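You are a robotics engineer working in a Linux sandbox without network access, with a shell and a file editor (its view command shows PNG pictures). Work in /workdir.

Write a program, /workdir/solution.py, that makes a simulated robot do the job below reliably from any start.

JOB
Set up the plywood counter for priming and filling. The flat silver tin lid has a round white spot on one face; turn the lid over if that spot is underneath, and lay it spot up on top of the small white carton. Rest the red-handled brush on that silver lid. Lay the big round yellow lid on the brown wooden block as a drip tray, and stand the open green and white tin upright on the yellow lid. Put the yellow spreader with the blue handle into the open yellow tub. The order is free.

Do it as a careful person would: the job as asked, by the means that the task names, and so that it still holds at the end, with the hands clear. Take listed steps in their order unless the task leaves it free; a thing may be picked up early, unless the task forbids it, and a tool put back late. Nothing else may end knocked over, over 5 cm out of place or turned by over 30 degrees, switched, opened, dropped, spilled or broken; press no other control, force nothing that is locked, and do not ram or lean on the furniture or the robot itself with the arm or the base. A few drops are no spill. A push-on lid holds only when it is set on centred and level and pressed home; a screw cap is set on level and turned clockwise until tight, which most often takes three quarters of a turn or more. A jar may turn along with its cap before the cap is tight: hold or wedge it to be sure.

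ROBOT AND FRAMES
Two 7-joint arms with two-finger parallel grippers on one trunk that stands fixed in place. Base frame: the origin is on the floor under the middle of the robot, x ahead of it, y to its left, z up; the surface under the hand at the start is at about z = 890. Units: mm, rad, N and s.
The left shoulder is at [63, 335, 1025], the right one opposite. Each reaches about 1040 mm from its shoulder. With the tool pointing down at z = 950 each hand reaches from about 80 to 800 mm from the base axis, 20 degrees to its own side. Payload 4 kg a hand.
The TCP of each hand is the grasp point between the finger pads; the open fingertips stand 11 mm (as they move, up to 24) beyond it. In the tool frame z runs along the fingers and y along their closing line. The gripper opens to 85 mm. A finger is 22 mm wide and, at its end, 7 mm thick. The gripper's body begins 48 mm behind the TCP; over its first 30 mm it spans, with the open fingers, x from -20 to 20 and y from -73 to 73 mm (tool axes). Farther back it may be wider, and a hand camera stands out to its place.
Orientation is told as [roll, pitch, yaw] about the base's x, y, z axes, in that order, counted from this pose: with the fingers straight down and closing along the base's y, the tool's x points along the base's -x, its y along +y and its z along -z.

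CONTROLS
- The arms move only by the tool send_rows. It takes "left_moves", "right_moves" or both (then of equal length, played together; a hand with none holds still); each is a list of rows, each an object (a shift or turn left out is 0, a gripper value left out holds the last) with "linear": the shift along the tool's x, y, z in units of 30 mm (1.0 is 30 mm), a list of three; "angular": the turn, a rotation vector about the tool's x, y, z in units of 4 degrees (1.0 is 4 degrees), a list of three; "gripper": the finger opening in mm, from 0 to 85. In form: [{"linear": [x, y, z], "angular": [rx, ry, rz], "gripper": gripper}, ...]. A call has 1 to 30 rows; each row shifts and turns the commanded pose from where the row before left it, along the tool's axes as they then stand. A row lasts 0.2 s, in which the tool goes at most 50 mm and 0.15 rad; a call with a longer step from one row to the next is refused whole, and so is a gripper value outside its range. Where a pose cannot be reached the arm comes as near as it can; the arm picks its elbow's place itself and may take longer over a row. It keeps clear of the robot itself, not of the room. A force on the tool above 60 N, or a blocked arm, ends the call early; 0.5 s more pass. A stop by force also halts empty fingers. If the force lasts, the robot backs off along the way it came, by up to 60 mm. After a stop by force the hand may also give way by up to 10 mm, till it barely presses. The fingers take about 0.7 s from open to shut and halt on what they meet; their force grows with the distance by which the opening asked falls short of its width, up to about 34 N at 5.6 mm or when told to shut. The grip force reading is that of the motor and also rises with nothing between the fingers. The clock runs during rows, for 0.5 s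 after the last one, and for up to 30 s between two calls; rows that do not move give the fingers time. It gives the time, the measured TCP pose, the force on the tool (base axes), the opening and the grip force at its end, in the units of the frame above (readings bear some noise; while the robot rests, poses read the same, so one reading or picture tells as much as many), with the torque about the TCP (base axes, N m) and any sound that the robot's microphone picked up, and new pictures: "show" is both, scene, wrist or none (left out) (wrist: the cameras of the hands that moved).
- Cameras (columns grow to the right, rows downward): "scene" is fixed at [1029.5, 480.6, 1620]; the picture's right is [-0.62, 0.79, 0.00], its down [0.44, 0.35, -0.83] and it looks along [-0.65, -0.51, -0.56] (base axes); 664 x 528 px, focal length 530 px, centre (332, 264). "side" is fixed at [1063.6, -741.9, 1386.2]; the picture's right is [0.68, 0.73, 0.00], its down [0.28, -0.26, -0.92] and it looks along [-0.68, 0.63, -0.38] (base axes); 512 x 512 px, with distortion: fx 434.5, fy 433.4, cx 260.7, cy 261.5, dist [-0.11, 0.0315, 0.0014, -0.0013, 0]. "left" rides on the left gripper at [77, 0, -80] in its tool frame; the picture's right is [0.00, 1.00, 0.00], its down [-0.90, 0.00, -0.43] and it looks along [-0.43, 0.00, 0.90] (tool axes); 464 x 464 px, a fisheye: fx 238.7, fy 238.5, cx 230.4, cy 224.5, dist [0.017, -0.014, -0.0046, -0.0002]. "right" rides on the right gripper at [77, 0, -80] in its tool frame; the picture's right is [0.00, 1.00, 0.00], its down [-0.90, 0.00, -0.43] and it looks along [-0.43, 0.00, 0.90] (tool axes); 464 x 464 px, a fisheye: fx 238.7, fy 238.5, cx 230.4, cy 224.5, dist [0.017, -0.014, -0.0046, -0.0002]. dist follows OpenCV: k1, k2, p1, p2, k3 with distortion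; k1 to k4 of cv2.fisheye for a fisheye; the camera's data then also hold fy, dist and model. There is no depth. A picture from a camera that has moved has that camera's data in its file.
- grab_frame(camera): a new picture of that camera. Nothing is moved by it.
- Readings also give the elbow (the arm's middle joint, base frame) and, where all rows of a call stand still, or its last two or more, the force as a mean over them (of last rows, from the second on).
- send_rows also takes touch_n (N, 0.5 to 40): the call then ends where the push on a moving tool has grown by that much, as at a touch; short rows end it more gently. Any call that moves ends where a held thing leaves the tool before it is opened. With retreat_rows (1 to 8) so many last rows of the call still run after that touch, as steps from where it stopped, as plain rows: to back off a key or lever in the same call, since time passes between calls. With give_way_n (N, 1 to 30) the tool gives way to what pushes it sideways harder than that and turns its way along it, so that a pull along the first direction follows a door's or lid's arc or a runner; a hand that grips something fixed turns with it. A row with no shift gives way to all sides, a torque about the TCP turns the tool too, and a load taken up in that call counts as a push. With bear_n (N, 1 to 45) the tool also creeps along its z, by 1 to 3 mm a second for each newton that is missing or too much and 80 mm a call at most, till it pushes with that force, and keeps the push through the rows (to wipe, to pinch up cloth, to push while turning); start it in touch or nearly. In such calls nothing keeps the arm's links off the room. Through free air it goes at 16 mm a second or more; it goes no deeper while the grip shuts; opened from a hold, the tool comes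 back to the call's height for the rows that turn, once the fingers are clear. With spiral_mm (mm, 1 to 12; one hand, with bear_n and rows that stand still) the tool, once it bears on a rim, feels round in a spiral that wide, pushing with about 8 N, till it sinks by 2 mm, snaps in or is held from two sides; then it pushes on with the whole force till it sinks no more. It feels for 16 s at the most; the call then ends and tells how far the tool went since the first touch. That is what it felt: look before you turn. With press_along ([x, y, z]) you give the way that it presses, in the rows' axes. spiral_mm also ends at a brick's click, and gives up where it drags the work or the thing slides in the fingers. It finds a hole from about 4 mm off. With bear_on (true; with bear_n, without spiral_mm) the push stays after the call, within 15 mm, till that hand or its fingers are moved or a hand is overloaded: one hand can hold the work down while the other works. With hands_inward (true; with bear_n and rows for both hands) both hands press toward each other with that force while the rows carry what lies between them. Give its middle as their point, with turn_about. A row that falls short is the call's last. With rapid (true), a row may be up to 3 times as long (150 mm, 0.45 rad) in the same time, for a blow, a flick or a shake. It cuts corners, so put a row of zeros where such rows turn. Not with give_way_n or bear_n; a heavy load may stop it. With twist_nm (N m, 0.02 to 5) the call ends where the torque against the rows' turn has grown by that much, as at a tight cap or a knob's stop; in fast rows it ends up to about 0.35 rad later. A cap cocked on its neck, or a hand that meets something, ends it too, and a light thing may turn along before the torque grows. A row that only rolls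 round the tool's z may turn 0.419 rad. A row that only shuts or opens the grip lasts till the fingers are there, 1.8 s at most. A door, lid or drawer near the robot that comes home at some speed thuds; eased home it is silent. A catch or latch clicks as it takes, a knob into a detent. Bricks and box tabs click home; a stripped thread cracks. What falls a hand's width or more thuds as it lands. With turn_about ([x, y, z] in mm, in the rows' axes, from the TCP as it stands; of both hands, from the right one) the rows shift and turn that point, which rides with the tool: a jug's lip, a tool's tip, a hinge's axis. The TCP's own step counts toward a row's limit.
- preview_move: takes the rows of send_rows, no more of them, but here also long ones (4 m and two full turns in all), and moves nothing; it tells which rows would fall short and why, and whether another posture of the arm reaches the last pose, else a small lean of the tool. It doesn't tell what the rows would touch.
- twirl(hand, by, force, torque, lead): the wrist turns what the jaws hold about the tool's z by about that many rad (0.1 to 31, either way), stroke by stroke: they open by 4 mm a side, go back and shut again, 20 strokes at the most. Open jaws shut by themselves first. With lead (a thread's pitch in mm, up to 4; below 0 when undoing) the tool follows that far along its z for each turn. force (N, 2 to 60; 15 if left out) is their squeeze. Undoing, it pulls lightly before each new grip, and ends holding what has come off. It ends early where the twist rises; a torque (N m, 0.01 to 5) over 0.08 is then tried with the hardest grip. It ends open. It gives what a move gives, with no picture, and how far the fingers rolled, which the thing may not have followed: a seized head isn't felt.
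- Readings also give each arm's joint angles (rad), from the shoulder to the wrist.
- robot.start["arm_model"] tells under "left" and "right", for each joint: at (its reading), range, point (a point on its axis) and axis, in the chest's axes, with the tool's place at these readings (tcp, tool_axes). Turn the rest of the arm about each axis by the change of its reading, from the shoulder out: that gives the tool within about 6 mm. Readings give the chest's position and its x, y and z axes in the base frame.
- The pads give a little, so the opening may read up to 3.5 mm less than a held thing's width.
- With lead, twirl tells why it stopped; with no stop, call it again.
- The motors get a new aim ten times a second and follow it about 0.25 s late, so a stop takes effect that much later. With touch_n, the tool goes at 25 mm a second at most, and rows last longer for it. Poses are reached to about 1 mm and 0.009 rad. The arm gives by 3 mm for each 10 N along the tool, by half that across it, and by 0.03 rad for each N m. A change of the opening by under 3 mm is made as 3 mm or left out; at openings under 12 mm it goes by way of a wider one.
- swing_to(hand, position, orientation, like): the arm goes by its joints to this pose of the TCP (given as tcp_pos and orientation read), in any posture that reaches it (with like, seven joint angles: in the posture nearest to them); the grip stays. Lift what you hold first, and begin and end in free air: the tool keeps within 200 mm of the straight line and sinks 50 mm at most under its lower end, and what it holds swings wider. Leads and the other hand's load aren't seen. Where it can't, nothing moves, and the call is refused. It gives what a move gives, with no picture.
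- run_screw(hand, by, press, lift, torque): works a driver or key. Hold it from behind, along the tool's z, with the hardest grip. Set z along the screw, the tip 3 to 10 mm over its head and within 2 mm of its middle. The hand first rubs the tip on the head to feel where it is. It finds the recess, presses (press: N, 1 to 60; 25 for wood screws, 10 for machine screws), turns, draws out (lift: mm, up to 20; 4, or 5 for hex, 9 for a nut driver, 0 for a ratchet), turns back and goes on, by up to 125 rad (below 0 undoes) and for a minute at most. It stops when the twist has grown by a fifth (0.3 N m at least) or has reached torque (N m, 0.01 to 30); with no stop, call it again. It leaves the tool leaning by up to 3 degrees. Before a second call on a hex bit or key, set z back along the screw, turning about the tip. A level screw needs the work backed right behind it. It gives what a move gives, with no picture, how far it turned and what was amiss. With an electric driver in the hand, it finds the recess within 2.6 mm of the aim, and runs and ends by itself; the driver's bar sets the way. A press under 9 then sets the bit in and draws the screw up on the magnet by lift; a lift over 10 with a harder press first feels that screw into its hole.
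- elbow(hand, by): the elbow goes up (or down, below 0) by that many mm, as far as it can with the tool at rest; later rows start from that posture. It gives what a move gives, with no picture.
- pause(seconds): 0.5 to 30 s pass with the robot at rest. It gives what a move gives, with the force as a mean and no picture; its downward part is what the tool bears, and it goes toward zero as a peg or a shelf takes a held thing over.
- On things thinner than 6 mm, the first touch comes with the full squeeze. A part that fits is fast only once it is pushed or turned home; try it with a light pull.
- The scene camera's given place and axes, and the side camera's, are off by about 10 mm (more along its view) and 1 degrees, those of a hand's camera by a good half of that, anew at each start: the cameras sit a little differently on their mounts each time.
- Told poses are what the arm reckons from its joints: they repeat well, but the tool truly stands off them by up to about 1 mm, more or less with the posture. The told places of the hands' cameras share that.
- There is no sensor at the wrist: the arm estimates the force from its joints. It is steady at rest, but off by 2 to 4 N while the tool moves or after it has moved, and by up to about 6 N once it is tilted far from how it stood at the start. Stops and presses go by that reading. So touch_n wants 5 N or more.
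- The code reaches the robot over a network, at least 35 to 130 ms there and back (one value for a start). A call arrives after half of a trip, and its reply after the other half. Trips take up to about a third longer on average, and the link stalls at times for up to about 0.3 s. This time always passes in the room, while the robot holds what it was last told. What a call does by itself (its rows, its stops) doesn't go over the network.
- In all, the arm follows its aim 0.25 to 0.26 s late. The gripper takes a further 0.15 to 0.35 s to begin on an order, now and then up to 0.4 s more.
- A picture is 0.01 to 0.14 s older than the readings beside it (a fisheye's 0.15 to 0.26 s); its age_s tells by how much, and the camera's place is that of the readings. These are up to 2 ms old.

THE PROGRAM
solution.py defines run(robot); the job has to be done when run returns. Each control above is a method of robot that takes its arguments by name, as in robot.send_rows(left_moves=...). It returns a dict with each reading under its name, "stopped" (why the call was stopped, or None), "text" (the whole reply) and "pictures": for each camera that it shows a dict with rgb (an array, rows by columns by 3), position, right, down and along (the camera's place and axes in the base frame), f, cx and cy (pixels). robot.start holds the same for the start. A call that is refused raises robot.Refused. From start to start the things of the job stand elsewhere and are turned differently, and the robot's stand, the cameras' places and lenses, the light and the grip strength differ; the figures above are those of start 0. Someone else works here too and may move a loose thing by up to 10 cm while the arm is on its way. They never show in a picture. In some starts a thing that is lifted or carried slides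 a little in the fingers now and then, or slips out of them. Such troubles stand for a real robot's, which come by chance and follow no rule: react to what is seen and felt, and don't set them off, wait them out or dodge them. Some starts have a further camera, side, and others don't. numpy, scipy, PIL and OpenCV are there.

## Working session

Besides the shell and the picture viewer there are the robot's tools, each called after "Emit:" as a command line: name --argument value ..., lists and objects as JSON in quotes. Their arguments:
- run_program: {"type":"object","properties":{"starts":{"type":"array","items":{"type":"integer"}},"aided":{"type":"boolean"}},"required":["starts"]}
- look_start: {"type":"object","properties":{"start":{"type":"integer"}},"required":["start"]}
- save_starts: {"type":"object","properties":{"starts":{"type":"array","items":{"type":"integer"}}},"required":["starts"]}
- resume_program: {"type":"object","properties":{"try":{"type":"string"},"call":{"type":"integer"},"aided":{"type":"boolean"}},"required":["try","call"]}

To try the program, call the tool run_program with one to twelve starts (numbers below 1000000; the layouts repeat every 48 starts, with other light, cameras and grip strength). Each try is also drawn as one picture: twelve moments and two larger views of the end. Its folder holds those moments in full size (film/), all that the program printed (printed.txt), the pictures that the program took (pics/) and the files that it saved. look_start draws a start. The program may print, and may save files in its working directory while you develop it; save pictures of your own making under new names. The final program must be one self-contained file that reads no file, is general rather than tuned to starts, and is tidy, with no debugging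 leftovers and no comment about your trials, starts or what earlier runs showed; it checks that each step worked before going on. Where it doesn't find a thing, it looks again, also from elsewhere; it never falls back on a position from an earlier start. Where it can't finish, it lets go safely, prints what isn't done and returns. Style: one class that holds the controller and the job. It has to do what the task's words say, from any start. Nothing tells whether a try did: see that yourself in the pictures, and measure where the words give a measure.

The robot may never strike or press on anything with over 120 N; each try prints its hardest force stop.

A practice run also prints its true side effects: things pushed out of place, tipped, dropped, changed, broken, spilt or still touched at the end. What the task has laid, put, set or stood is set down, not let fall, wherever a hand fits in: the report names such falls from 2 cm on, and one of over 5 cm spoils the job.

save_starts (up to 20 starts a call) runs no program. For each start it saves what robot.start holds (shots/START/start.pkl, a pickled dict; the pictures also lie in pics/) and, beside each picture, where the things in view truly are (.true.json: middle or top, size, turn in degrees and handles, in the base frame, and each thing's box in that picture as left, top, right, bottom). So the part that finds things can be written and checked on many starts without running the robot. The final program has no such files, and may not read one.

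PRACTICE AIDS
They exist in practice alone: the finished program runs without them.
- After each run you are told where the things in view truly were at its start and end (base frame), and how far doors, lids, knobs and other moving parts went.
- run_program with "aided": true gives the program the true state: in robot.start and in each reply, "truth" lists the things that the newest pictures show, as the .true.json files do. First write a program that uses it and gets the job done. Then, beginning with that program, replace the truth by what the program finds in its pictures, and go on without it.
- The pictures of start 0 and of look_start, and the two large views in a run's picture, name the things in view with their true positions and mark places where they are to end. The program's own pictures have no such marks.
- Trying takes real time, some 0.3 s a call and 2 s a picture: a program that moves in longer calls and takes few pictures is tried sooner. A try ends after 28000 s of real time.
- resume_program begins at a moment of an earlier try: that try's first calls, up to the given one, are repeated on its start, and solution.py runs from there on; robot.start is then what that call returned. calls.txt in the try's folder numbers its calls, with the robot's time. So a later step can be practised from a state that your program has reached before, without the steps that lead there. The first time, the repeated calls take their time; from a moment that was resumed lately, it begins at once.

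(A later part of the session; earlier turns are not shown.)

```bash
cd /workdir && cat src/motion.py
```

```text
    # -------------------------------------------------------------- kinematics

    def read_arm(self, hand):
        model = self.now["arm_model"][hand]
        chest = self.pose(self.now["chest position"], np.array(self.now["chest axes"]).T)
        points = self.apply(chest, np.array(model["point"] + [model["tcp"]]))
        axes = np.array(model["axis"]) @ chest[:3, :3].T
        axes /= np.linalg.norm(axes, axis=1, keepdims=True)
        cross = np.array([np.cross(np.eye(3), axis) for axis in axes])
        tool = Rotation.from_matrix(chest[:3, :3] @ np.array(model["tool_axes"]).T).as_matrix()
        low, high = np.array(model["range"]).T
        return SimpleNamespace(at=np.array(model["at"]), low=low, high=high, points=points,
                               axes=axes, cross=cross, cross2=cross @ cross, tool=tool)

    def forward(self, hand, joints):
        """Tool poses, joint points and joint axes for a batch of postures."""
        arm = self.arms[hand]
        change = (np.atleast_2d(joints) - arm.at)[..., None, None]
        turns = np.eye(3) + np.sin(change) * arm.cross + (1 - np.cos(change)) * arm.cross2
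        frame = np.tile(np.eye(3), (len(change), 1, 1))
        points, axes = [np.tile(arm.points[0], (len(change), 1))], []
        for joint, link in enumerate(np.diff(arm.points, axis=0)):
            axes.append(frame @ arm.axes[joint])
            frame = frame @ turns[:, joint]
            points.append(points[-1] + frame @ link)
        tools = np.tile(np.eye(4), (len(change), 1, 1))
        tools[:, :3, :3], tools[:, :3, 3] = frame @ arm.tool, points[-1]
        return tools, np.stack(points[:-1], 1), np.stack(axes, 1)

    def inverse(self, hand, targets, joints, rounds=5):
        """The postures near the given ones that reach the targets, and which of them do."""
        arm = self.arms[hand]
        for _ in range(rounds):
            tools, points, axes = self.forward(hand, joints)
            delta = targets[:, :3, :3] @ np.swapaxes(tools[:, :3, :3], 1, 2)
            error = np.hstack([(targets - tools)[:, :3, 3] / 300,
                               Rotation.from_matrix(delta).as_rotvec()])
            lever = np.cross(axes, tools[:, None, :3, 3] - points) / 300
            columns = np.concatenate([lever, axes], 2)
            square = np.swapaxes(columns, 1, 2) @ columns + 0.002 * np.eye(6)
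            step = (columns @ np.linalg.solve(square, error[..., None]))[..., 0]
            step *= np.minimum(1, 0.6 / (np.abs(step).max(1, keepdims=True) + 1e-9))
            joints = np.clip(joints + step, arm.low + 0.08, arm.high - 0.08)
        return joints, np.linalg.norm(error, axis=1) < 0.006

    def all_postures(self, hand, targets):
        """Rough postures for each target: the elbow all round, shoulder and wrist both ways."""
        tool, points, axes = (part[0] for part in self.forward(hand, np.zeros(7)))
        straight = np.column_stack([np.cross(axes[3], UP), axes[3], UP])
        signs = np.sign([axis @ straight[:, 2 - n % 2] for n, axis in enumerate(axes)])
        upper, fore = np.linalg.norm(points[[3, 5]] - points[[1, 3]], axis=1)
        line = targets[:, :3, 3] - WRIST * targets[:, :3, 2] - points[1]
        length = np.linalg.norm(line, axis=1)[:, None, None]
        line = line[:, None] / length
        level = np.cross(UP, line) / np.linalg.norm(line[..., :2], axis=-1, keepdims=True)
        swivel = self.towards(np.arange(-135, 136, 9.0))
        hinge = swivel[:, :1] * level + swivel[:, 1:2] * np.cross(line, level)
        cosine = (upper ** 2 + length ** 2 - fore ** 2) / (2 * upper * length)
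        lift = np.arccos(np.clip(cosine, -1, 1))
        limb = np.cos(lift) * line + np.sin(lift) * np.cross(line, hinge)
        lower = (length * line - upper * limb) / fore
        frames = [np.stack([np.cross(hinge, z), hinge, z], -1) for z in (limb, lower)]
        bend = np.arccos(np.clip((limb * lower).sum(-1, keepdims=True), -1, 1))
        hand_frame = targets[:, None, :3, :3] @ tool[:3, :3].T @ straight

        def both_ways(axes):
            angles = np.stack([np.arctan2(axes[..., 1, 2], axes[..., 0, 2]),
                               np.arccos(np.clip(axes[..., 2, 2], -1, 1)),
                               np.arctan2(axes[..., 2, 1], -axes[..., 2, 0])], -1)
            return angles, angles * (1, -1, 1) - np.copysign((np.pi, 0, np.pi), angles)

        return signs * np.concatenate(
            [np.concatenate([shoulder, bend, wrist], -1)
             for shoulder in both_ways(straight.T @ frames[0])
             for wrist in both_ways(np.swapaxes(frames[1], -1, -2) @ hand_frame)], 1)

    def joints(self, hand):
        return np.array(self.now[hand + "_joint angles"])

    def width(self, hand):
        return self.now[hand + "_width"]

    def tool(self, hand):
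        axes = Rotation.from_euler("xyz", self.now[hand + "_orientation"]).as_matrix()
        return self.pose(self.now[hand + "_tcp_pos"], axes @ TOOL_AT_ZERO)

    @staticmethod
    def other(hand):
        return HANDS[1 - HANDS.index(hand)]

    # --------------------------------------------------------------- clearance

    @staticmethod
    def tip(width):
        """How far the fingertips stand beyond the TCP at this opening."""
        return np.sqrt(57 ** 2 - (width / 2 - 7) ** 2) - 33.4

    def on_corner(self, point, axes, width):
        """The tool pose that puts the lowest part of the fingertips on this point."""
        across = np.clip(-6 * axes[2, :2], -1, 1) * [11, width / 2 + 7]
        return self.pose(point - axes @ [*across, self.tip(width)], axes)

    def hand_balls(self, width):
        """Balls (x, y, z, radius) in the tool frame that fill the hand and its cameras."""
        half, tip = width / 2, self.tip(width)
        link = np.array([7, half + 18, tip - 50, 11])
        knuckle = np.array([7, 52 + 0.09 * width, -68 - 0.2 * width, 11])
        quarter = [(7.5, half + 3.5, tip - 3.5, 3.5), link, (link + knuckle) / 2, knuckle,
                   *[(4.5, half + 6.5, tip - back, 6.5) for back in (12, 24, 35)]]
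        balls = [np.multiply(ball, (x, y, 1, 1))
                 for ball in quarter for x in (1, -1) for y in (1, -1)]
        balls += [(0, y, z, 20) for y in (-22, 22) for z in (-68, -90)]
        balls += [(0, 0, -118, 38), (0, 0, -150, 39), (0, 0, -190, 42), (0, 0, -230, 43),
                  (0, 0, -270, 50), (0, 0, -WRIST, 55), (-45, 0, -92, 16), (-45, 0, -113, 16),
                  (78, 0, -100, 24), (55, -25, -163, 26), (55, 25, -163, 26)]
        return np.array(balls, float)

    def thing_balls(self, name):
        length, breadth, height = SIZE[name]
        if name == "tin":
            radius = 12.0
            points = np.vstack([self.ring(length - radius, z, 10) for z in (12, 35, 58)])
        elif name in LIDS:
            radius = height / 2
            points = np.vstack([self.ring(share * (length - radius), radius, count)
                                for share, count in ((1, 24), (0.55, 10), (0, 1))])
            if name == "yellow lid":
                points = np.vstack([points, points[:24] - SAG * (points[:24, :1] + length) * UP])
        else:
            radius = height / 2
            points = [(x, 0, radius) for x in np.linspace(-1, 1, 11) * (length - radius)]
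            points += [(length - radius, y * (breadth - radius), radius) for y in (-1, 1)]
        return np.column_stack([points, np.full(len(points), radius)])

    def load_balls(self, width, load):
        """The balls of the hand, followed by those of what it holds."""
        if load is None:
            return self.hand_balls(width)
        balls = self.thing_balls(load.name)
        balls[:, :3] = self.apply(load.hold, balls[:, :3])
        return np.vstack([self.hand_balls(width), balls])

    @staticmethod
    def link_balls(points):
        shares = np.array([0.25, 0.5, 0.75, 1.0])[:, None]
        upper = points[:, 1:2] + shares * (points[:, 3:4] - points[:, 1:2])
        fore = points[:, 3:4] + shares * (points[:, 5:6] - points[:, 3:4])
        return np.concatenate([upper, fore], 1), np.array([52, 50, 55, 66, 52, 46, 50, 55.0])

    def arm_balls(self, hand, joints, tool):
        """Where the whole arm is in this posture, in the base frame."""
        links, radii = self.link_balls(self.forward(hand, joints)[1])
        balls = self.hand_balls(self.width(hand))
        balls[:, :3] = self.apply(tool, balls[:, :3])
        return np.vstack([np.column_stack([links[0], radii]), balls])

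    def solid(self, pose, size, circle=None):
        """A box, or with circle a disc or a tube of that middle radius, standing on the pose."""
        middle = self.shifted(pose, pose[:3, 2] * size[2] / 2)
        return np.linalg.inv(middle), np.array([size[0], size[1], size[2] / 2]), circle

    def thing_solid(self, name):
        length, breadth, height = SIZE[name]
        if name in ("tub", "tin"):
            wall = 5 if name == "tub" else 3
            return self.solid(self.things[name], (wall, wall, height), length + 1 - wall)
        return self.solid(self.things[name], SIZE[name], 0 if name in ROUND else None)

    def solids(self, skip=()):
        """The counter, the worktop and wall on its right, and all that stands on it."""
        gone = {load.name for load in self.held.values() if load} | set(skip)
        result = [self.thing_solid(name) for name in self.things if name not in gone]
        if self.counter is None:
            return result + [self.solid(self.flat((1170, 0, 0)), (1000, 900, TOP + 200))]
        frame, span = self.counter.frame, self.counter.span
        if "counter" not in gone:
            result.append(self.solid(frame @ self.flat((1000, -1000, -900)), (1000, 1000, 900)))
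        for start, height in ((span, 45), (span + 170, 250), (span + 330, 2000)):
            side = frame @ self.flat((0, -start - 1000, -900))
            result.append(self.solid(side, (3000, 1000, 900 + height)))
        return result + self.clutter

    def body_solids(self):
        """The robot's plate, mast, head and arm feet, and a fence that no arm crosses behind."""
        feet = [self.solid(self.flat((*arm.points[0, :2], 700)), (50, 50, 380), 0)
                for arm in self.arms.values()]
        return [self.solid(self.flat((32, 0, 0)), (135, 465, 745)),
                self.solid(self.flat((-60, 0, 700)), (42, 42, 800), 0),
                self.solid(self.flat((-560, 0, 0)), (500, 5, 2000)),
                self.solid(self.flat((-30, 0, 1460)), (100, 130, 160))] + feet

    def distance(self, points, solids):
        """From each point to the nearest solid; below zero inside one."""
        result = np.full(points.shape[:-1], 1e4)
        for inward, half, circle in solids:
            local = np.abs(points @ inward[:3, :3].T + inward[:3, 3])
            if circle is not None:
                local[..., 0] = np.abs(np.hypot(local[..., 0], local[..., 1]) - circle)
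                local[..., 1] = 0
            local -= half
            outside = np.sqrt((np.maximum(local, 0) ** 2).sum(-1))
            result = np.minimum(result, outside + np.minimum(local.max(-1), 0))
        return result

    def inside(self, points):
        """How far the points lie within the counter's near and left edges."""
        local = (points - self.counter.frame[:3, 3]) @ self.counter.frame[:3, :3]
        return np.minimum(local[..., 0], -local[..., 1])

    def hand_gap(self, tools, balls, solids):
        points = self.apply(tools, balls[:, :3])
        return (self.distance(points, solids) - balls[:, 3]).min(-1)

    def arm_gap(self, hand, joints, balls, solids):
        """The room left between the arm's links and the solids, and all of it and the robot."""
        tools, points, _ = self.forward(hand, joints)
        links, radii = self.link_balls(points)
        coarse = np.vstack([[(0, 0, -10, 42), (0, 45, -60, 36), (0, -45, -60, 36)],
                            balls[balls[:, 3] > 21], balls[len(self.hand_balls(0)):][::2]])
        ends = self.apply(tools, coarse[:, :3])
        every = np.concatenate([links[:, 2:], ends], 1)
        sizes = np.concatenate([radii[2:], coarse[:, 3]])
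        others = self.arm_balls(self.other(hand), *self.rest[self.other(hand)])
        others = others[(others[:, 3] > 10) | (np.arange(len(others)) % 4 == 0)]
        apart = np.sqrt(np.maximum(
            (every ** 2).sum(-1)[..., None] + (others[:, :3] ** 2).sum(-1)
            - 2 * every @ others[:, :3].T, 0))
        own = np.linalg.norm(ends[:, :, None] - links[:, None, :4], axis=-1)
        return np.min([(self.distance(links[:, 1:7], solids) - radii[1:7]).min(1) - 10,
                       (self.distance(every, self.body_solids()) - sizes).min(1),
                       (apart - sizes[:, None] - others[:, 3]).min((1, 2)) - 25,
                       (own - coarse[:, 3, None] - radii[:4]).min((1, 2))], 0)

    # ---------------------------------------------------------------- planning

    def choose(self, hand, options, width, touch=(), carry_from=None):
        """Of options (cost, poses, note), the best that the arm can follow, with its first
        posture. Only the fingers may come into the things that touch names. With a load, the
        arm keeps close to the posture that it carries it from."""
        if not options:
            return None
        keys = np.array([option[1] for option in options])
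        legs = [self.between(keys[:, n], keys[:, n + 1], (1 / 3, 2 / 3, 1))
                for n in range(keys.shape[1] - 1)]
        paths = np.concatenate([keys[:, :1]] + legs, 1)
        wrists = paths[..., :3, 3] - WRIST * paths[..., :3, 2]
        reach = np.linalg.norm(wrists - self.arms[hand].points[1], axis=-1)
        usable = np.flatnonzero((reach.min(1) > 265) & (reach.max(1) < 728))
        balls = self.hand_balls(width)
        body = balls[:, 3] > 10
        gaps = np.minimum(self.hand_gap(paths[usable], balls[body], self.solids()),
                          self.hand_gap(paths[usable], balls[~body], self.solids(touch))).min(1)
        costs = np.array([options[n][0] for n in usable]) + np.clip(23 - gaps, 0, None) / 10
        costs += np.clip(reach.max(1)[usable] - 690, 0, None) / 30
        order = [n for n in np.argsort(costs) if gaps[n] > 3 and np.isfinite(costs[n])]
        best = None
        for start in range(0, min(len(order), 300), 15):
            batch = order[start:start + 15]
            if best and best.cost < costs[batch[0]] + 1.5:
                break
            postures, strain = self.postures(hand, paths[usable[batch]], balls, carry_from)
            total = strain + costs[batch]
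            winner = int(np.argmin(total))
            if np.isfinite(total[winner]) and (best is None or total[winner] < best.cost):
                _, poses, note = options[usable[batch[winner]]]
                best = SimpleNamespace(hand=hand, cost=total[winner], joints=postures[winner],
                                       poses=poses, width=width, note=note)
        return best

    def strain(self, hand, joints, balls, solids):
        """How awkward each posture is, by joints near their stops, an arm turned backwards and
        tight gaps; endless where it is at a stop or touches something."""
        arm = self.arms[hand]
        slack = np.minimum(joints - arm.low, arm.high - joints).min(1)
        result, free = np.full(len(joints), np.inf), slack > 0.13
        if free.any():
            gap = self.arm_gap(hand, joints[free], balls, solids)
            result[free] = np.where(gap > 15, np.clip(60 - gap, 0, None) / 25, np.inf)
        return (result + 6 * np.clip(0.5 - slack, 0, None)
                + 3 * np.clip(np.abs(joints[:, 0]) - 2, 0, None))

    def postures(self, hand, paths, balls, carry_from, tries=8):
        """For each path the posture to begin it in, and how awkward the arm gets on it."""
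        present, toll = (self.joints(hand), 0.3) if carry_from is None else (carry_from, 0.9)
        solids = self.solids()
        rough = [self.all_postures(hand, paths[:, step]) for step in (0, paths.shape[1] // 2)]
        rating = np.max([self.strain(hand, joints.reshape(-1, 7), balls, solids)
                         for joints in rough], 0).reshape(len(paths), -1)
        rating = np.minimum(rating, 50) + toll * np.linalg.norm(rough[0] - present, axis=2)
        rating += 0.5 * self.random.random(rating.shape)
        seeds = np.take_along_axis(rough[0], np.argsort(rating)[:, :tries, None], 1)
        seeds[:, -1] = present
        paths = np.repeat(paths, tries, 0)
        first, valid = self.inverse(hand, paths[:, 0], seeds.reshape(-1, 7), 10)
        worst, joints = np.where(valid, 0, np.inf), first.copy()
        for step in range(paths.shape[1]):
            alive = np.flatnonzero(np.isfinite(worst))
            if len(alive):
                joints[alive], valid = self.inverse(hand, paths[alive, step], joints[alive])
                strain = self.strain(hand, joints[alive], balls, solids)
                worst[alive] = np.maximum(worst[alive], np.where(valid, strain, np.inf))
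        worst = (worst + toll * np.linalg.norm(first - present, axis=1)).reshape(-1, tries)
        pick = np.arange(len(worst)), worst.argmin(1)
        return first.reshape(-1, tries, 7)[pick], worst[pick]

    def route(self, hand, goal, margin, wary):
        """A clear way in joint space, as a list of legs. The tin stays upright. On a wary way
        any load stays low over the counter, and away from its edges and the open vessels."""
        arm, start, load = self.arms[hand], self.joints(hand), self.held[hand]
        balls, solids = self.load_balls(self.width(hand), load), self.solids()
        ends = np.array([start, goal])
        first_tool, last_tool = self.forward(hand, ends)[0]

        def room(joints):
            tools = self.forward(hand, joints)[0]
            gaps = [self.hand_gap(tools, balls, solids), self.arm_gap(hand, joints, balls, solids)]
            if load and wary:
                middle = (tools @ load.hold)[:, :3, 3]
                height = max((tool @ load.hold)[2, 3] for tool in (first_tool, last_tool))
                gaps += [self.inside(middle) / 2.5, (height + 250 - middle[:, 2]) / 5]
                gaps += [np.hypot(*(middle - self.at(name))[:, :2].T) - SIZE[name][0]
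                         for name in ("tub", "tin")
                         if name in self.things and name not in (load.name, GOAL[load.name])]
            return np.array(gaps)

        spare = room(ends) - 2

        def leg(first, last):
            """The postures from first towards last as far as they are clear, and if all are."""
            count = int(np.abs(last - first).max() / 0.05) + 2
            joints, valid = np.linspace(first, last, count), np.ones(count, bool)
            if load and load.name == "tin":
                tools = self.forward(hand, joints)[0]
                tilted = tools[:, :3, :3] @ first_tool[2, :3]
                spin = np.cross(tilted, UP)
                spin *= (np.arccos(np.clip(tilted[:, 2], -1, 1))
                         / (np.linalg.norm(spin, axis=1) + 1e-9))[:, None]
                tools[:, :3, :3] = Rotation.from_rotvec(spin).as_matrix() @ tools[:, :3, :3]
                joints, valid = self.inverse(hand, tools, joints)
                valid[1:] &= np.abs(np.diff(joints, axis=0)).max(1) < 0.15
            away = np.abs(joints[:, None] - ends).max(2)
            valid &= (room(joints) > np.minimum((spare[:, None] + 30 * away).min(2), margin)).all(0)
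            valid[0] = True
            return (joints, True) if valid.all() else (joints[:np.argmin(valid)], False)

        legs = self.connect(start, goal, leg, arm.low + 0.15, arm.high - 0.15)
        if legs is None:
            return None
        for _ in range(50 if len(legs) > 1 else 0):
            points = [(n, k) for n, part in enumerate(legs) for k in range(len(part))]
            (a, i), (b, k) = (points[n] for n in np.sort(self.random.choice(len(points), 2)))
            if a < b:
                cut, clear = leg(legs[a][i], legs[b][k])
                if clear:
                    legs[a:b + 1] = [part for part in (legs[a][:i + 1], cut, legs[b][k:])
                                     if len(part) > 1]
        return legs

    def connect(self, start, goal, leg, low, high):
        """Grows a tree of legs from each end until the two meet."""
        direct, clear = leg(start, goal)
        if clear:
            return [direct]
        trees = [[(start, None, None)], [(goal, None, None)]]

        def grow(tree, target):
            nearest = int(np.argmin([np.abs(node[0] - target).sum() for node in tree]))
            part, whole = leg(tree[nearest][0], target)
            if len(part) > 2 or whole:
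                tree.append((part[-1], nearest, part))
                return True, whole
            return False, False

        def branch(tree):
            node, parts = tree[-1], []
            while node[1] is not None:
                parts.append(node[2])
                node = tree[node[1]]
            return parts

        for count in range(1000):
            ours, theirs = trees[count % 2], trees[1 - count % 2]
            centre = start + self.random.random() * (goal - start)
            if count % 4 > 1:
                centre = ours[self.random.integers(len(ours))][0]
            target = np.clip(centre + self.random.normal(0, min(1.2, 0.3 + count / 200), 7),
                             low, high)
            if grow(ours, target)[0] and grow(theirs, ours[-1][0])[1]:
                return branch(trees[0])[::-1] + [part[::-1] for part in branch(trees[1])]
        return None

    # ------------------------------------------------------------------ moving

    def command(self, control, **arguments):
        """Calls a control of the robot and keeps its readings. False if stopped or refused."""
        try:
            reply = getattr(self.robot, control)(**arguments)
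        except self.robot.Refused:
            return False
        self.now = {**self.now, **reply}
        return not reply["stopped"]

    def swing(self, hand, joints):
        tool = self.forward(hand, joints)[0][0]
        axes = tool[:3, :3] @ TOOL_AT_ZERO
        yaw = np.arctan2(axes[1, 0], axes[0, 0])
        rest = self.turn("z", -np.degrees(yaw)) @ axes
        angles = [np.arctan2(-rest[1, 2], rest[1, 1]), np.arctan2(-rest[2, 0], rest[0, 0]), yaw]
        return self.command("swing_to", hand=hand, position=tool[:3, 3].tolist(),
                            orientation=np.array(angles).tolist(), like=joints.tolist())

    def waypoints(self, hand, leg):
        """As few postures of a leg as keep the swings between them on it."""
        result, first = [], 0
        places = self.forward(hand, leg)[0][:, :3, 3]
        while first < len(leg) - 1:
            last = first + 1
            while last + 1 < len(leg):
                part = slice(first, last + 2)
                count = last + 2 - first
                bent = np.abs(leg[part] - np.linspace(leg[first], leg[last + 1], count)).max()
                bow = places[part] - np.linspace(places[first], places[last + 1], count)
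                if bent > 0.025 or np.abs(bow).max() > 40:
                    break
                last += 1
            result.append(leg[last])
            first = last
        return result

    def travel(self, plan):
        """Takes the arm through free air to where a plan begins. Stretched out with a load, it
        may sag a little short of there."""
        hand = plan.hand
        for _ in range(3):
            if np.abs(self.joints(hand) - plan.joints).max() < 0.06:
                break
            legs = (self.route(hand, plan.joints, margin=35, wary=True)
                    or self.route(hand, plan.joints, margin=14, wary=True)
                    or self.route(hand, plan.joints, margin=14, wary=False))
            if legs is None:
                return False
            if all(self.swing(hand, joints) and self.still_holds(hand)
                   for leg in legs for joints in self.waypoints(hand, leg)):
                break
            if not self.still_holds(hand):
                return False
        else:
            return False
        if self.miss(hand, plan.poses[0]) > 8:
            self.move(hand, plan.poses[:1])
        return self.miss(hand, plan.poses[0]) < 45

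    def miss(self, hand, pose):
        return np.linalg.norm(self.tool(hand)[:3, 3] - pose[:3, 3])

    def move(self, hand, poses, step=25.0, **manner):
        """Moves the tool in straight lines through the poses. False if it didn't get there."""
        rows, last = [], self.tool(hand)
        for pose in poses:
            angle = Rotation.from_matrix(last[:3, :3].T @ pose[:3, :3]).magnitude()
            count = int(max(np.linalg.norm(pose[:3, 3] - last[:3, 3]), 300 * angle) / step) + 1
            for following in self.between(last, pose, np.arange(1, count + 1) / count):
                delta = np.linalg.inv(last) @ following
                spin = Rotation.from_matrix(delta[:3, :3]).as_rotvec(degrees=True)
                rows.append({"linear": (delta[:3, 3] / 30).tolist(),
                             "angular": (spin / 4).tolist()})
                last = following
        return all(self.command("send_rows", **{hand + "_moves": rows[n:n + 30]}, **manner)
                   for n in range(0, len(rows), 30)) and self.miss(hand, last) < 10

    def jaws(self, hand, opening):
        if opening == 0 or abs(self.width(hand) - opening) > 3:
            self.command("send_rows", **{hand + "_moves": [{"gripper": float(opening)}]})

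    def still_holds(self, hand):
        return self.held[hand] is None or self.width(hand) > EMPTY
```

```bash
cd /workdir && cat src/watch.py
```

```text
    # ---------------------------------------------------------------- watching

    def snap(self, cameras):
        """New views from these cameras, taken at rest."""
        self.command("pause", seconds=0.5)
        return [self.make_view(camera, self.robot.grab_frame(camera=camera)["pictures"][camera])
                for camera in cameras]

    def usual_poses(self, name, views):
        """Poses at which a thing may lie: on the counter, on its goal, or a lid aslant."""
        guesses = self.guesses(name, views, TOP)
        for pose in guesses:
            yield 0.0, self.fit({name: pose}, views, LEVEL)[name]
        for pose in self.guesses_on(name, views, GOAL.get(name)):
            yield 0.0 if name in self.handled else -0.1, self.fit({name: pose}, views, LEVEL)[name]
        if name == "silver lid":
            for pose in guesses[:2] + self.guesses(name, views, TOP + 25, 2):
                for heading in range(0, 360, 60):
                    aslant = self.pose((*pose[:2, 3], TOP + 20), self.aim(heading, -70, 0))
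                    yield -0.055, self.fit({name: aslant}, views, LOOSE, reaches=(9, 7, 5, 3))[name]

    def fallen_poses(self, name, views):
        """Poses at which a thing may have landed, on or against the other things."""
        guesses = self.guesses(name, views, TOP + 12, 2)
        for base in ("block", "yellow lid", "carton") + (("tin",) if name in GRIP_AT else ()):
            guesses += self.guesses_on(name, views, base)
        for pose in guesses:
            yield -0.055, self.fit({name: pose}, views, LOOSE, reaches=(12, 9, 7, 5, 3))[name]

    def guesses_on(self, name, views, base):
        if base not in self.things or base in (name, "tub"):
            return []
        top = self.top_of(base)
        return [pose for pose in self.guesses(name, views, top[2])
                if np.linalg.norm(pose[:3, 3] - top) < SIZE[base][0] + 30][:2]

    def plausible(self, name, pose):
        """Whether a thing of the job can lie here: on the counter, in reach and in no other."""
        reach = min(np.hypot(*(pose[:2, 3] - arm.points[1, :2])) for arm in self.arms.values())
        stayed = name in self.things and np.linalg.norm(pose[:3, 3] - self.at(name)) < 40
        return (self.on_counter(pose[:3, 3], 0) and reach < REACH + SIZE[name][0]
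                and self.room_for(name, pose) > (-25 if stayed else -12))

    def locate(self, name, views, search=False):
        """Updates a thing's pose from the views. False if they show that it has gone."""
        rated = [(0.33 if name in self.things else 0.38, None)]
        if name in self.things:
            known = self.things[name]
            pose = self.fit({name: known}, views, LOOSE if self.tilt(name) > 5 else LEVEL)[name]
            score, seen = self.agreement(name, pose, views)
            before = self.agreement(name, known, views)[0]
            if seen < 12:
                score, pose = 0.45, known
            elif score < before + min(np.linalg.norm((pose - known)[:3, 3]) / 100, 0.06) - 0.02:
                score, pose = before, known
            if (score >= 0.45 and not search) or (score > 0.15 and self.covered(name)):
                self.things[name] = pose
                return True
            rated.append((score + 0.06, pose))
        for poses in (self.usual_poses, self.fallen_poses):
            for bonus, pose in poses(name, views):
                if self.plausible(name, pose):
                    score, seen = self.agreement(name, pose, views)
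                    rated.append((bonus + score * (seen + 1) / (seen + 8), pose))
            score, pose = max(rated, key=lambda pair: pair[0])
            if score > 0.48 or name not in self.handled:
                break
        if pose is not None:
            self.things[name] = pose
        return pose is not None

    def locate_load(self, hand, views):
        """Follows how far the held thing has slid and turned between the pads."""
        load, tool = self.held[hand], self.tool(hand)
        pose = self.fit({load.name: tool @ load.hold}, views, (15, 15, 10, 6, 6, 6))[load.name]
        if self.agreement(load.name, pose, views)[0] > 0.4:
            hold = np.linalg.inv(tool) @ pose
            twist = Rotation.from_matrix(hold[:3, :3] @ load.hold[:3, :3].T).as_rotvec(True)[1]
            twist *= load.name in GRIP_AT and abs(twist) > 8
            load.hold = self.pose((hold[0, 3], load.hold[1, 3], hold[2, 3]),
                                  self.turn("y", twist) @ load.hold[:3, :3])
        self.things[load.name] = tool @ load.hold

    def look(self):
        """Updates all things from one picture of each camera. Returns those that have gone."""
        self.views = [self.develop(view) for view in self.snap(self.mounts)]
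        carried = [load.name for load in self.held.values() if load]
        for hand in HANDS:
            if self.held[hand]:
                self.locate_load(hand, self.views)
        gone = [name for name in SIZE if name in self.things and name not in carried
                and not self.locate(name, self.views)]
        if self.rests_on("silver lid", "carton", 50) and self.sees_spot():
            self.spot_up = True
        self.watch_tray()
        return gone

    def watch_tray(self):
        """Notes which side of the yellow lid rises if it rocks on the block. The tin has to stand
        towards that side, and is set down anew if it is already there."""
        name = "yellow lid"
        if not self.rests_on(name, "block", 50):
            self.high_side = np.zeros(3)
            return
        normal = self.fit({name: self.things[name]}, self.views, ROCKING)[name][:3, 2]
        if np.degrees(np.arccos(min(normal[2], 1))) > (5.5 if self.covered(name) else 3.1):
            if self.covered(name) and not self.high_side.any():
                self.redo.add("tin")
            self.high_side = self.towards(self.bearing(-normal))

    def lookout(self, hand, place, shift=(0, 0, 0)):
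        position, heading, dip, roll = place
        side = 1 if hand == "left" else -1
        return self.pose(np.add(position, shift) * (1, side, 1),
                         self.aim(side * heading, dip, roll))

    def visit(self, hand, pose):
        self.jaws(hand, 85)
        plan = self.choose(hand, [(0, [pose], None)], 85)
        return plan is not None and self.travel(plan)

    def parked(self, hand):
        return self.miss(hand, self.lookout(hand, LOOKOUTS[-1])) < 30

    def park(self, hand):
        if not self.parked(hand):
            self.visit(hand, self.lookout(hand, LOOKOUTS[-1]))
        self.rest[hand] = self.joints(hand), self.tool(hand)

    def survey(self, shift):
        """Looks over the counter from several places and finds all things anew."""
        views = []
        for hand in sorted(HANDS, key=self.parked):
            for place in LOOKOUTS:
                self.visit(hand, self.lookout(hand, place, shift))
                views += self.snap([hand])
            self.park(hand)
        views += self.snap([camera for camera in self.mounts if camera not in HANDS])
        first = self.counter is None
        if first:
            self.balance(views)
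        self.views = [self.develop(view) for view in views]
        if first:
            self.find_counter(views)
        for name in SIZE:
            if not self.locate(name, views, search=True):
                self.things.pop(name, None)
            if first and self.things and name in ("yellow lid", "carton"):
                self.things = self.fit(self.things, views, LEVEL, True, (16, 12, 8, 5, 3))
                self.find_counter(views)
        self.find_clutter(views)
        if "silver lid" in self.things and self.distance(self.at("silver lid"), self.clutter) < 25:
            del self.things["silver lid"]
            self.find_clutter(views)
        spot = self.sees_spot()
        self.spot_up = self.spot_up if spot is None else spot
        self.watch_tray()

    def search(self):
        """Surveys the counter, and again from other places while something is newly missing."""
        for shift in ((0, 0, 0), (70, -40, -40), (-40, 70, 40)):
            self.survey(shift)
            if set(SIZE) - set(self.things) <= self.missing:
                break
        self.missing = set(SIZE) - set(self.things)

    def sees_spot(self):
        """Whether any view shows the spot's edge on the silver lid. None if none could tell."""
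        if "silver lid" not in self.things or self.covered("silver lid"):
            return None
        points = self.apply(self.things["silver lid"], np.array(
            [self.ring(radius, SIZE["silver lid"][2], 16) for radius in (4, 12, 27, 35)]))
        steps = []
        for view in self.views:
            seen = ~self.hidden(view, points, ["silver lid"]).any(0)
            pixels = self.project(view, points)
            if seen.sum() > 7 and cv2.contourArea(pixels[1].astype(np.float32)) > 15:
                shade = np.log(self.sample(view.shades, pixels, cv2.INTER_LINEAR)[:, seen, 0])
                inner, edge, outer = np.diff(shade, axis=0)
                steps.append(abs(np.median(edge)) - np.median(np.abs(inner + outer)))
        return bool(max(steps) > 0.12) if steps else None
```

```bash
cd /workdir && cat src/job.py
```

```text
    # ------------------------------------------------------- plans for the job

    def grips(self, name):
        """The ways to hold a thing: a cost and the tool's pose in the thing's frame."""
        radius, _, height = SIZE[name]
        width = WIDTH[name]
        if name in LIDS:
            position = (BITE - radius - self.tip(width), 0, height / 2 + 1)
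            return [(0, self.pose(position, self.aim(0, 0, roll))) for roll in (90, 270)]
        result = []
        for dip in (35, 45, 58, 70, 80, 90, 100, 110, 122, 135, 145):
            for roll in (0, 180):
                axes = self.aim(0, dip, roll)
                if name == "tin":
                    lean = abs(axes[0, 2])
                    wall = np.array([0, radius - 2.5 - 2 * lean, height - max(9, 19 - 20 * lean)])
                    result.append((((dip - 90) / 35) ** 2, self.pose(wall - 4 * axes[:, 2], axes)))
                else:
                    result.append((((dip - 90) / 55) ** 2,
                                   self.on_corner(np.array([GRIP_AT[name], 0, -0.5]), axes, width)))
        return result

    def pick_paths(self, name, pose, grip):
        """Costs and paths that come down to this grip on a thing at this pose, and lift it."""
        pivot = self.flat((GRIP_AT.get(name, 0), 0, 0))
        for turn in range(0, 360, 20) if name == "tin" else (0, -15, 15, -30, 30):
            tool = pose @ pivot @ self.flat((0, 0, 0), turn) @ np.linalg.inv(pivot) @ grip
            above = self.shifted(tool, 45 * UP)
            yield 0 if name == "tin" else (turn / 17) ** 2, [above, tool, above]

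    def scoop_paths(self, name, pose, grip):
        """The same for a lid's overhanging rim. A tool that dips pinches the rim askew and
        raises it until the lid lies along the pads."""
        radius, _, height = SIZE[name]
        for heading in range(0, 360, 10):
            bitten = pose[:3, 3] - (radius - BITE) * self.towards(heading)
            if bitten[2] < TOP + 60 and self.inside(bitten) > -5:
                continue
            far = self.flat(pose[:3, 3] + radius * self.towards(heading), heading)
            for dip in (0, 20, 32, 45):
                axes = self.turn("y", dip)
                tool = self.pose((0, 0, 0), axes) @ self.flat((radius, 0, 0)) @ grip
                askew = axes[:, 2] * ((BITE * axes[0, 2] + height) / axes[0, 0] - height) / 2
                arc = [far @ self.shifted(tool, (1 - share) ** 2 * askew
                                          + self.turn("y", share * dip) @ (-2 * radius, 0, 0))
                       for share in (0, 0.33, 0.67, 1)]
                start = self.shifted(arc[0], -40 * arc[0][:3, 2])
                yield (dip / 27) ** 2, [start, *arc, self.shifted(arc[-1], 30 * UP)]

    def plan_pick(self, hand, name, places):
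        """The best grip at one of the numbered places (cost, pose), with the way on from there."""
        grips, paths = self.grips(name), self.scoop_paths if name in LIDS else self.pick_paths
        options = [(cost + toll + extra, path, SimpleNamespace(kind=kind, place=index))
                   for kind, (cost, grip) in enumerate(grips)
                   for index, (toll, place) in places.items()
                   for extra, path in paths(name, place, grip)]
        below = [other for other in self.things if self.top_of(other)[2] < self.at(name)[2] + 5]
        touch = [name] if name in LIDS else [name, "counter", *below]
        onward = {}
        while True:
            plan = self.choose(hand, [(cost + onward.get(note.kind, 0), path, note)
                                      for cost, path, note in options], GAPE[name], touch)
            if plan is None:
                return None
            plan.hold = np.linalg.inv(grips[plan.note.kind][1])
            if name == "silver lid" and not self.spot_up:
                plan.hold = plan.hold @ self.pose(SIZE[name][2] * UP, self.turn("x", 180))
            if plan.note.kind in onward:
                return plan
            ending = self.plan_place(hand, name, plan.hold, plan.joints)
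            onward[plan.note.kind] = max(ending.cost - 3, 0) if ending else np.inf
            if onward[plan.note.kind] < 0.7:
                return plan

    def goal_poses(self, name):
        """Costs and poses at which a thing is where the job wants it."""
        length, _, height = SIZE[name]
        base = GOAL[name]
        centre = self.at(base).copy()
        if name == "tin":
            offset = (0.4 * (self.at("block") - centre) + 22 * self.high_side)[:2]
            centre[:2] += offset * 25 / max(np.linalg.norm(offset), 25)
        for heading in range(0, 360, 15):
            frame = self.flat(centre, heading)
            if name == "spreader":
                for slope, ahead in ((35, 63), (42, 58), (48, 56), (55, 42), (55, 28)):
                    axes = self.turn("y", slope)
                    yield ((slope - 35) / 7,
                           frame @ self.pose((ahead, 0, 7) - axes @ (length, 0, height / 2), axes))
            else:
                middle = 8 if name == "brush" else 0
                for back in (0, 12, 24, 44) if name == "tin" else (0,):
                    pose = frame @ self.flat((-middle - back, 0, SIZE[base][2]))
                    if np.hypot(*(pose[:3, 3] - self.at(base))[:2]) < 31:
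                        yield back / 8, pose

    def free_poses(self, name):
        """Costs and poses at which a thing can lie free on the counter within easy reach."""
        points = self.grid(TOP, 40.0).reshape(-1, 3)
        points = points[self.on_counter(points, SIZE[name][0] + 20)]
        gaps = self.distance(points + 5 * UP, self.solids([name, "counter"])) - SIZE[name][0]
        costs = np.linalg.norm(points[:, :2] - (430, self.at(GOAL[name])[1] / 3), axis=1) / 100
        costs += np.clip(40 - gaps, 0, None) / 20 + 100 * (gaps < 0)
        for index in np.argsort(costs)[:8]:
            for heading in range(0, 360, 30) if gaps[index] > 0 else ():
                yield costs[index] + self.random.random(), self.flat(points[index], heading)

    def lid_paths(self, name, target, hold):
        """The far rim is set down first; the near one then slides off the sloping finger."""
        radius, opening = SIZE[name][0], RELEASE[name]
        grip = np.linalg.inv(hold)
        frame = self.flat(target[:3, 3], self.bearing(target[:3, :3] @ grip[:3, 2]))
        level = np.linalg.inv(frame) @ target @ grip
        least = np.degrees(np.arcsin(((opening - WIDTH[name]) / 2 + 8) / (2 * radius - BITE)))
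        for slope in (least, least + 7, least + 14):
            down = (frame @ self.pose((radius, 0, 2), self.turn("y", slope))
                    @ self.flat((-radius, 0, 0)) @ level)
            for toll, dips in ((0, (38, 48)), (2.5, (max(28, slope + 10),) * 2)):
                under, out = (frame @ self.on_corner(np.array([bite - radius, 0, 2.5]),
                                                     self.turn("y", dip) @ level[:3, :3], opening)
                              for bite, dip in zip((BITE - 5, -25), dips))
                yield (toll + (slope - least) / 7, [self.shifted(down, (15 + 0.37 * radius) * UP),
                                                    down, under, out, self.shifted(out, 70 * UP)])

    def tub_paths(self, target, hold):
        """The blade goes in first. A steeper way in takes less reach."""
        blade = self.flat((SIZE["spreader"][0], 0, 0))
        inward = (self.at("tub") - (target @ blade)[:3, 3]) * (0.6, 0.6, 0)
        down = target @ np.linalg.inv(hold)
        for steeper in (0, 18, 36):
            entry = self.shifted(target @ blade @ self.pose((0, 0, 0), self.turn("y", steeper)),
                                 inward + 200 * UP) @ np.linalg.inv(hold @ blade)
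            yield steeper / 30, [entry, down, *self.between(down, entry, (0.33, 0.67, 1))]

    def plan_place(self, hand, name, hold, joints, aside=False):
        """The best way to set a thing down at its goal or, failing that, on the counter."""
        aside = aside or not self.done(GOAL[name])
        options, base = [], "counter" if aside else GOAL[name]
        for cost, target in self.free_poses(name) if aside else self.goal_poses(name):
            down = target @ np.linalg.inv(hold)
            above = self.shifted(down, 40 * UP)
            paths = (self.lid_paths(name, target, hold) if name in LIDS else
                     self.tub_paths(target, hold) if base == "tub" else [(0, [above, down, above])])
            note = SimpleNamespace(place=target, aside=aside)
            options += [(cost + extra + 10 * aside, path, note) for extra, path in paths]
        touch = [name] if base == "tub" else [name, base]
        plan = self.choose(hand, options, RELEASE[name], touch, joints)
        return plan if plan or aside else self.plan_place(hand, name, hold, joints, True)

    def slide_map(self, name):
        """Places for a lid, the present one first, and the costs of the free legs between them."""
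        radius, inset = SIZE[name][0], 0.4 * SIZE[name][0]
        solids, cells = self.solids([name, "counter"]), self.grid(TOP + 4)
        room = self.distance(cells, solids) - radius
        steps = inset + np.arange(0, 800, 35.0)
        nodes = self.apply(self.counter.frame, np.array(
            [(x, -y, 0) for x in steps for y in steps if max(x, y) > radius]))
        free = self.distance(nodes + 4 * UP, solids) > radius + 3
        nodes = np.vstack([self.at(name), nodes[free]])
        lengths = np.linalg.norm(nodes[:, None] - nodes, axis=2)
        first, last = np.nonzero((lengths > 0) & (lengths < 330))
        ways = (np.linspace(nodes[first], nodes[last], 30) - cells[0, 0])[..., :2]
        gaps = ndimage.map_coordinates(room, ways.T / 4, order=1, mode="nearest")
        tolls = 1 + (np.clip(20 - gaps, 0, None) ** 2).mean(1) / 30
        costs = np.zeros_like(lengths)
        costs[first, last] = ((0.7 + tolls * lengths[first, last] / 300)
                              * (gaps.min(1) > np.minimum(gaps[:, 0] - 1.5, 2)))
        return nodes, costs

    def fingertips(self, points):
        """Costs and paths that bring the shut fingertips down, through the points and up again."""
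        path = [points[0] + 45 * UP, *points, points[-1] + 45 * UP]
        for dip in (90, 75, 62, 50, 40):
            for heading in range(0, 360, 15):
                tip = self.on_corner(5 * UP, self.aim(heading, dip, 180), 0)
                yield ((90 - dip) / 35) ** 2, [self.shifted(tip, point) for point in path]

    def plan_slide(self, hand, name, legs):
        """The best way to press on a thing with shut fingers and slide it along one of the legs."""
        options = []
        for cost, end in legs:
            ahead = self.towards(self.bearing(end - self.at(name)))
            wide = name in LIDS and self.inside(end) > 60 and self.tilt(name) < 5
            for lead in (0, 30) if wide else (0,):
                points = np.linspace(self.top_of(name), end + SIZE[name][2] * UP, 4) + lead * ahead
                options += [(cost + lead / 30 + extra, path, end)
                            for extra, path in self.fingertips(points)]
        return self.choose(hand, options, 0, [name])

    def plan_nudge(self, hand, name, prop):
        """The best way to push a lid by its raised rim off the thing that props it up."""
        downhill = self.towards(self.bearing(self.things[name][:3, 2]))
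        level = np.array([*self.at(name)[:2], self.top_of(prop)[2] - 1.5])
        clear = self.distance(self.at(name), [self.thing_solid(prop)])
        points = [level - back * downhill for back in (SIZE[name][0] + 24, clear)]
        end = self.at(name) + (SIZE[name][0] + 8 - clear) * downhill
        return self.choose(hand, [(cost, path, end) for cost, path in self.fingertips(points)],
                           0, [name, prop])

    def slide_towards(self, name, nodes, costs, targets):
        """A plan for the next leg to the nearest target: the best leg, else any that gains."""
        rest = dijkstra(costs.T, indices=targets, min_only=True)
        ends = np.flatnonzero((costs[0] > 0) & (rest < rest[0] - 0.05))
        ends = ends[np.argsort((costs[0] + rest)[ends])]
        short = ends[np.linalg.norm(nodes[ends] - nodes[0], axis=1) < 100]
        for group in (ends[:1], [*ends[1:30:5], *short[:6]]):
            legs = [(costs[0, end] + rest[end] - rest[0], nodes[end]) for end in group]
            plan = self.either_hand(self.plan_slide, name, legs)
            if plan:
                return plan
        return None

    def slide_free(self, name, reach):
        """A plan for the next leg to some free place within this distance of the robot."""
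        nodes, costs = self.slide_map(name)
        free = ((self.distance(nodes + 4 * UP, self.solids([name, "counter"])) > SIZE[name][0] + 15)
                & (np.hypot(*nodes[:, :2].T) < reach) & self.on_counter(nodes, SIZE[name][0]))
        return self.slide_towards(name, nodes, costs, np.flatnonzero(free)) if free.any() else None

    def either_hand(self, planner, *arguments):
        """The better of the two hands' plans."""
        plans = [planner(hand, *arguments) for hand in HANDS]
        return min(filter(None, plans), key=lambda plan: plan.cost, default=None)

    def props_of(self, name):
        """The low things on which a lid lies with its rim up."""
        if name not in self.things or not 5 < self.tilt(name) < 40:
            return []
        return [prop for prop in ("block", "yellow lid")
                if prop != name and prop in self.things and self.top_of(prop)[2] < TOP + 40
                and 0 < self.distance(self.at(name), [self.thing_solid(prop)]) < SIZE[name][0] + 3]

    def next_step(self, name):
        """What to do next to bring a thing to its goal: an action, what it acts on, its plan."""
        for hand, load in self.held.items():
            if load:
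                return self.place, name, self.plan_place(hand, name, load.hold, self.joints(hand))
        raised = self.at(name)[2] > TOP + 60
        if raised or name not in LIDS:
            plan = self.either_hand(self.plan_pick, name, {0: (0, self.things[name])})
            if plan or raised or name == "tin":
                return self.pick, name, plan
            return self.slide, name, self.slide_free(name, 650)
        for prop in self.props_of("silver lid"):
            return self.nudge, "silver lid", self.either_hand(self.plan_nudge, "silver lid", prop)
        nodes, costs = self.slide_map(name)
        totals = dijkstra(costs, indices=0)
        at_edge = np.flatnonzero(np.isfinite(totals) & (self.inside(nodes) < 0.65 * SIZE[name][0]))
        places = {node: (totals[node] + 2 * (node > 0), self.flat(nodes[node])) for node in at_edge
                  if node or self.tilt(name) < 5}
        plan = self.either_hand(self.plan_pick, name, places)
        if plan is None or plan.note.place == 0:
            return self.pick, name, plan
        return self.slide, name, self.slide_towards(name, nodes, costs, [plan.note.place])

    # ------------------------------------------------------------ doing the job

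    def slide(self, name, plan):
        hand, (above, start, *_, clear) = plan.hand, plan.poses
        way = (plan.note - self.at(name)) * (1, 1, 0)
        touched = (self.move(hand, [above, self.shifted(start, 6 * UP)])
                   and not self.move(hand, [self.shifted(start, -25 * UP)], step=3, touch_n=6))
        tool = self.tool(hand)
        if touched:
            self.move(hand, [self.shifted(tool, way * (1 + 2 / np.linalg.norm(way)))],
                      step=3 if self.tilt(name) > 5 else 10,
                      bear_n=6, press_along=(-tool[2, :3]).tolist())
            middle = self.at(name) + (self.tool(hand) - tool)[:3, 3]
            self.things[name] = self.flat((*middle[:2], TOP), self.heading(name))
        self.move(hand, [self.pose((*self.tool(hand)[:2, 3], clear[2, 3]), clear[:3, :3])])
        return touched

    def nudge(self, name, plan):
        hand, (above, start, end, clear) = plan.hand, plan.poses
        pushed = self.reach_gently(hand, above, start) < 6 and self.move(hand, [end], step=3)
        if pushed:
            self.things[name] = self.flat((*plan.note[:2], TOP))
        self.move(hand, [self.pose((*self.tool(hand)[:2, 3], clear[2, 3]), clear[:3, :3])])
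        return pushed

    def reach_gently(self, hand, start, end):
        """Goes straight from start to end, by touch on the last 45 mm. Returns what is left."""
        share = max(0, 1 - 45 / np.linalg.norm((end - start)[:3, 3]))
        self.move(hand, [start, *self.between(start, end, [share])], step=15)
        for push in (6, 8, 8):
            if 4 < self.miss(hand, end) < 60:
                self.move(hand, [end], step=3, touch_n=push)
        return self.miss(hand, end)

    def pick(self, name, plan):
        hand, (start, grip, *arc, lifted) = plan.hand, plan.poses
        if self.reach_gently(hand, start, grip) < 12:
            self.jaws(hand, 0)
            self.handled.add(name)
            if self.move(hand, arc, step=6) and -5 < self.width(hand) - WIDTH[name] < 8:
                least = np.clip(self.width(hand) - 2, EMPTY, 6.2)
                self.move(hand, [lifted], step=10)
                if self.width(hand) > least and self.miss(hand, lifted) < 10:
                    self.held[hand] = SimpleNamespace(name=name, hold=plan.hold)
                    return True
            if self.width(hand) > EMPTY:
                self.move(hand, [grip], step=3, touch_n=6)
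            else:
                print(f"The {name} was missed or has slipped while it was lifted.")
            self.jaws(hand, plan.width)
        self.move(hand, [start], step=10)
        return False

    def place(self, name, plan):
        hand, (above, down, *leaving) = plan.hand, plan.poses
        early = 12 if name in LIDS else 35
        if self.reach_gently(hand, above, down) > early or not self.still_holds(hand):
            self.move(hand, [above], step=10)
            return False
        self.jaws(hand, plan.width)
        self.held[hand], self.things[name] = None, plan.note.place
        return self.move(hand, leaving, step=8)

    def go_to(self, plan):
        """Gets the other arm out of the way, and this one to where its plan begins."""
        self.park(self.other(plan.hand))
        if not self.held[plan.hand]:
            self.jaws(plan.hand, plan.width)
        return self.travel(plan)

    def let_go(self, hand):
        """Sets down what the hand still holds, on a free place or else straight below."""
        load = self.held[hand]
        if self.still_holds(hand):
            plan = self.plan_place(hand, load.name, load.hold, self.joints(hand), aside=True)
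            if plan and self.go_to(plan):
                self.place(load.name, plan)
        if self.held[hand]:
            tool = self.tool(hand)
            if self.still_holds(hand):
                self.move(hand, [self.shifted(tool, (TOP - tool[2, 3]) * UP)], step=5, touch_n=6)
            else:
                print(f"The {load.name} has slipped while it was carried.")
            self.jaws(hand, RELEASE[load.name])
            self.move(hand, [self.shifted(self.tool(hand), -50 * tool[:3, 2])], step=10)
            self.held[hand] = None
            self.things.pop(load.name)
            self.redo.add(load.name)

    def still_there(self, names, hand):
        """Looks, and tells whether these things are still found and the hand has kept its load."""
        return not set(names) & set(self.look()) and self.still_holds(hand)

    def amend(self, plan, anchor, things, hold):
        """Lets a plan follow small changes of the thing it goes to, and of the load, since they
        stood as given. False if anything has moved too far for that."""
        load = self.held[plan.hand]
        slip = hold @ np.linalg.inv(load.hold) if load else np.eye(4)
        if anchor in GRIP_AT:
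            change = self.things[anchor] @ np.linalg.inv(things[anchor])
        else:
            change = self.pose(self.at(anchor) - things[anchor][:3, 3])
        poses = [change @ pose @ slip for pose in plan.poses]
        shifts = [self.at(name) - pose[:3, 3] for name, pose in things.items()
                  if not load or name != load.name]
        if (np.linalg.norm(shifts, axis=1).max() > 15
                or np.abs(np.subtract(poses, plan.poses) * (200, 200, 200, 1)).max() > 15):
            return False
        plan.poses = poses
        return True

    def bring(self, name):
        """Step by step: plans, goes to where the step begins, looks, acts and looks again."""
        picks = 0
        self.redo.discard(name)
        for _ in range(14):
            action, subject, plan = self.next_step(name)
            picks += action == self.pick
            if plan is None or picks > 4:
                break
            load, needed = self.held[plan.hand], (subject, GOAL[name])
            before = dict(self.things), load and load.hold
            if not (self.go_to(plan) and self.still_there(needed, plan.hand)):
                break
            if not self.amend(plan, GOAL[name] if load else subject, *before):
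                continue
            if not action(subject, plan):
                break
            if action != self.pick and not self.still_there(needed, plan.hand):
                break
            if action == self.place and not (plan.note.aside and self.ready(name)):
                return self.done(name)
        for hand in HANDS:
            if self.held[hand]:
                self.let_go(hand)
        return False

    def done(self, name):
        """Whether a thing is in its place. One that has only fallen there is set down anew."""
        if name not in GOAL:
            return True
        if name == "spreader":
            return (name in self.things and "tub" in self.things
                    and np.hypot(*(self.at(name) - self.at("tub"))[:2]) < SIZE["tub"][0] - 15)
        return (self.rests_on(name, GOAL[name], 50 if name == "yellow lid" else 35)
                and self.tilt(name) < 12 and (name in LIDS or name not in self.redo)
                and (name != "silver lid" or self.spot_up))

    def ready(self, name):
        """Whether a thing is to be moved now: to its goal, or off a base that is out of place."""
        base = GOAL[name]
        if name not in self.things or base not in self.things or self.covered(name):
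            return False
        return not self.done(name) if self.done(base) else self.covered(base)

    def work(self):
        attempts = dict.fromkeys(GOAL, 0)
        while True:
            self.search()
            worked = None
            while worked is not False:
                waiting = [name for name in GOAL if self.ready(name) and attempts[name] < 9]
                if not waiting:
                    break
                name = min(waiting, key=attempts.get)
                attempts[name] += 1
                worked = self.bring(name)
            if worked is None:
                break
        for name, base in GOAL.items():
            missing = [thing for thing in (name, base) if thing not in self.things]
            if not self.done(name):
                print(f"Not done: the {name} is not in its place at the {base}."
                      + "".join(f" The {thing} was not found on the counter." for thing in missing))


def run(robot):
    CounterJob(robot).work()
```

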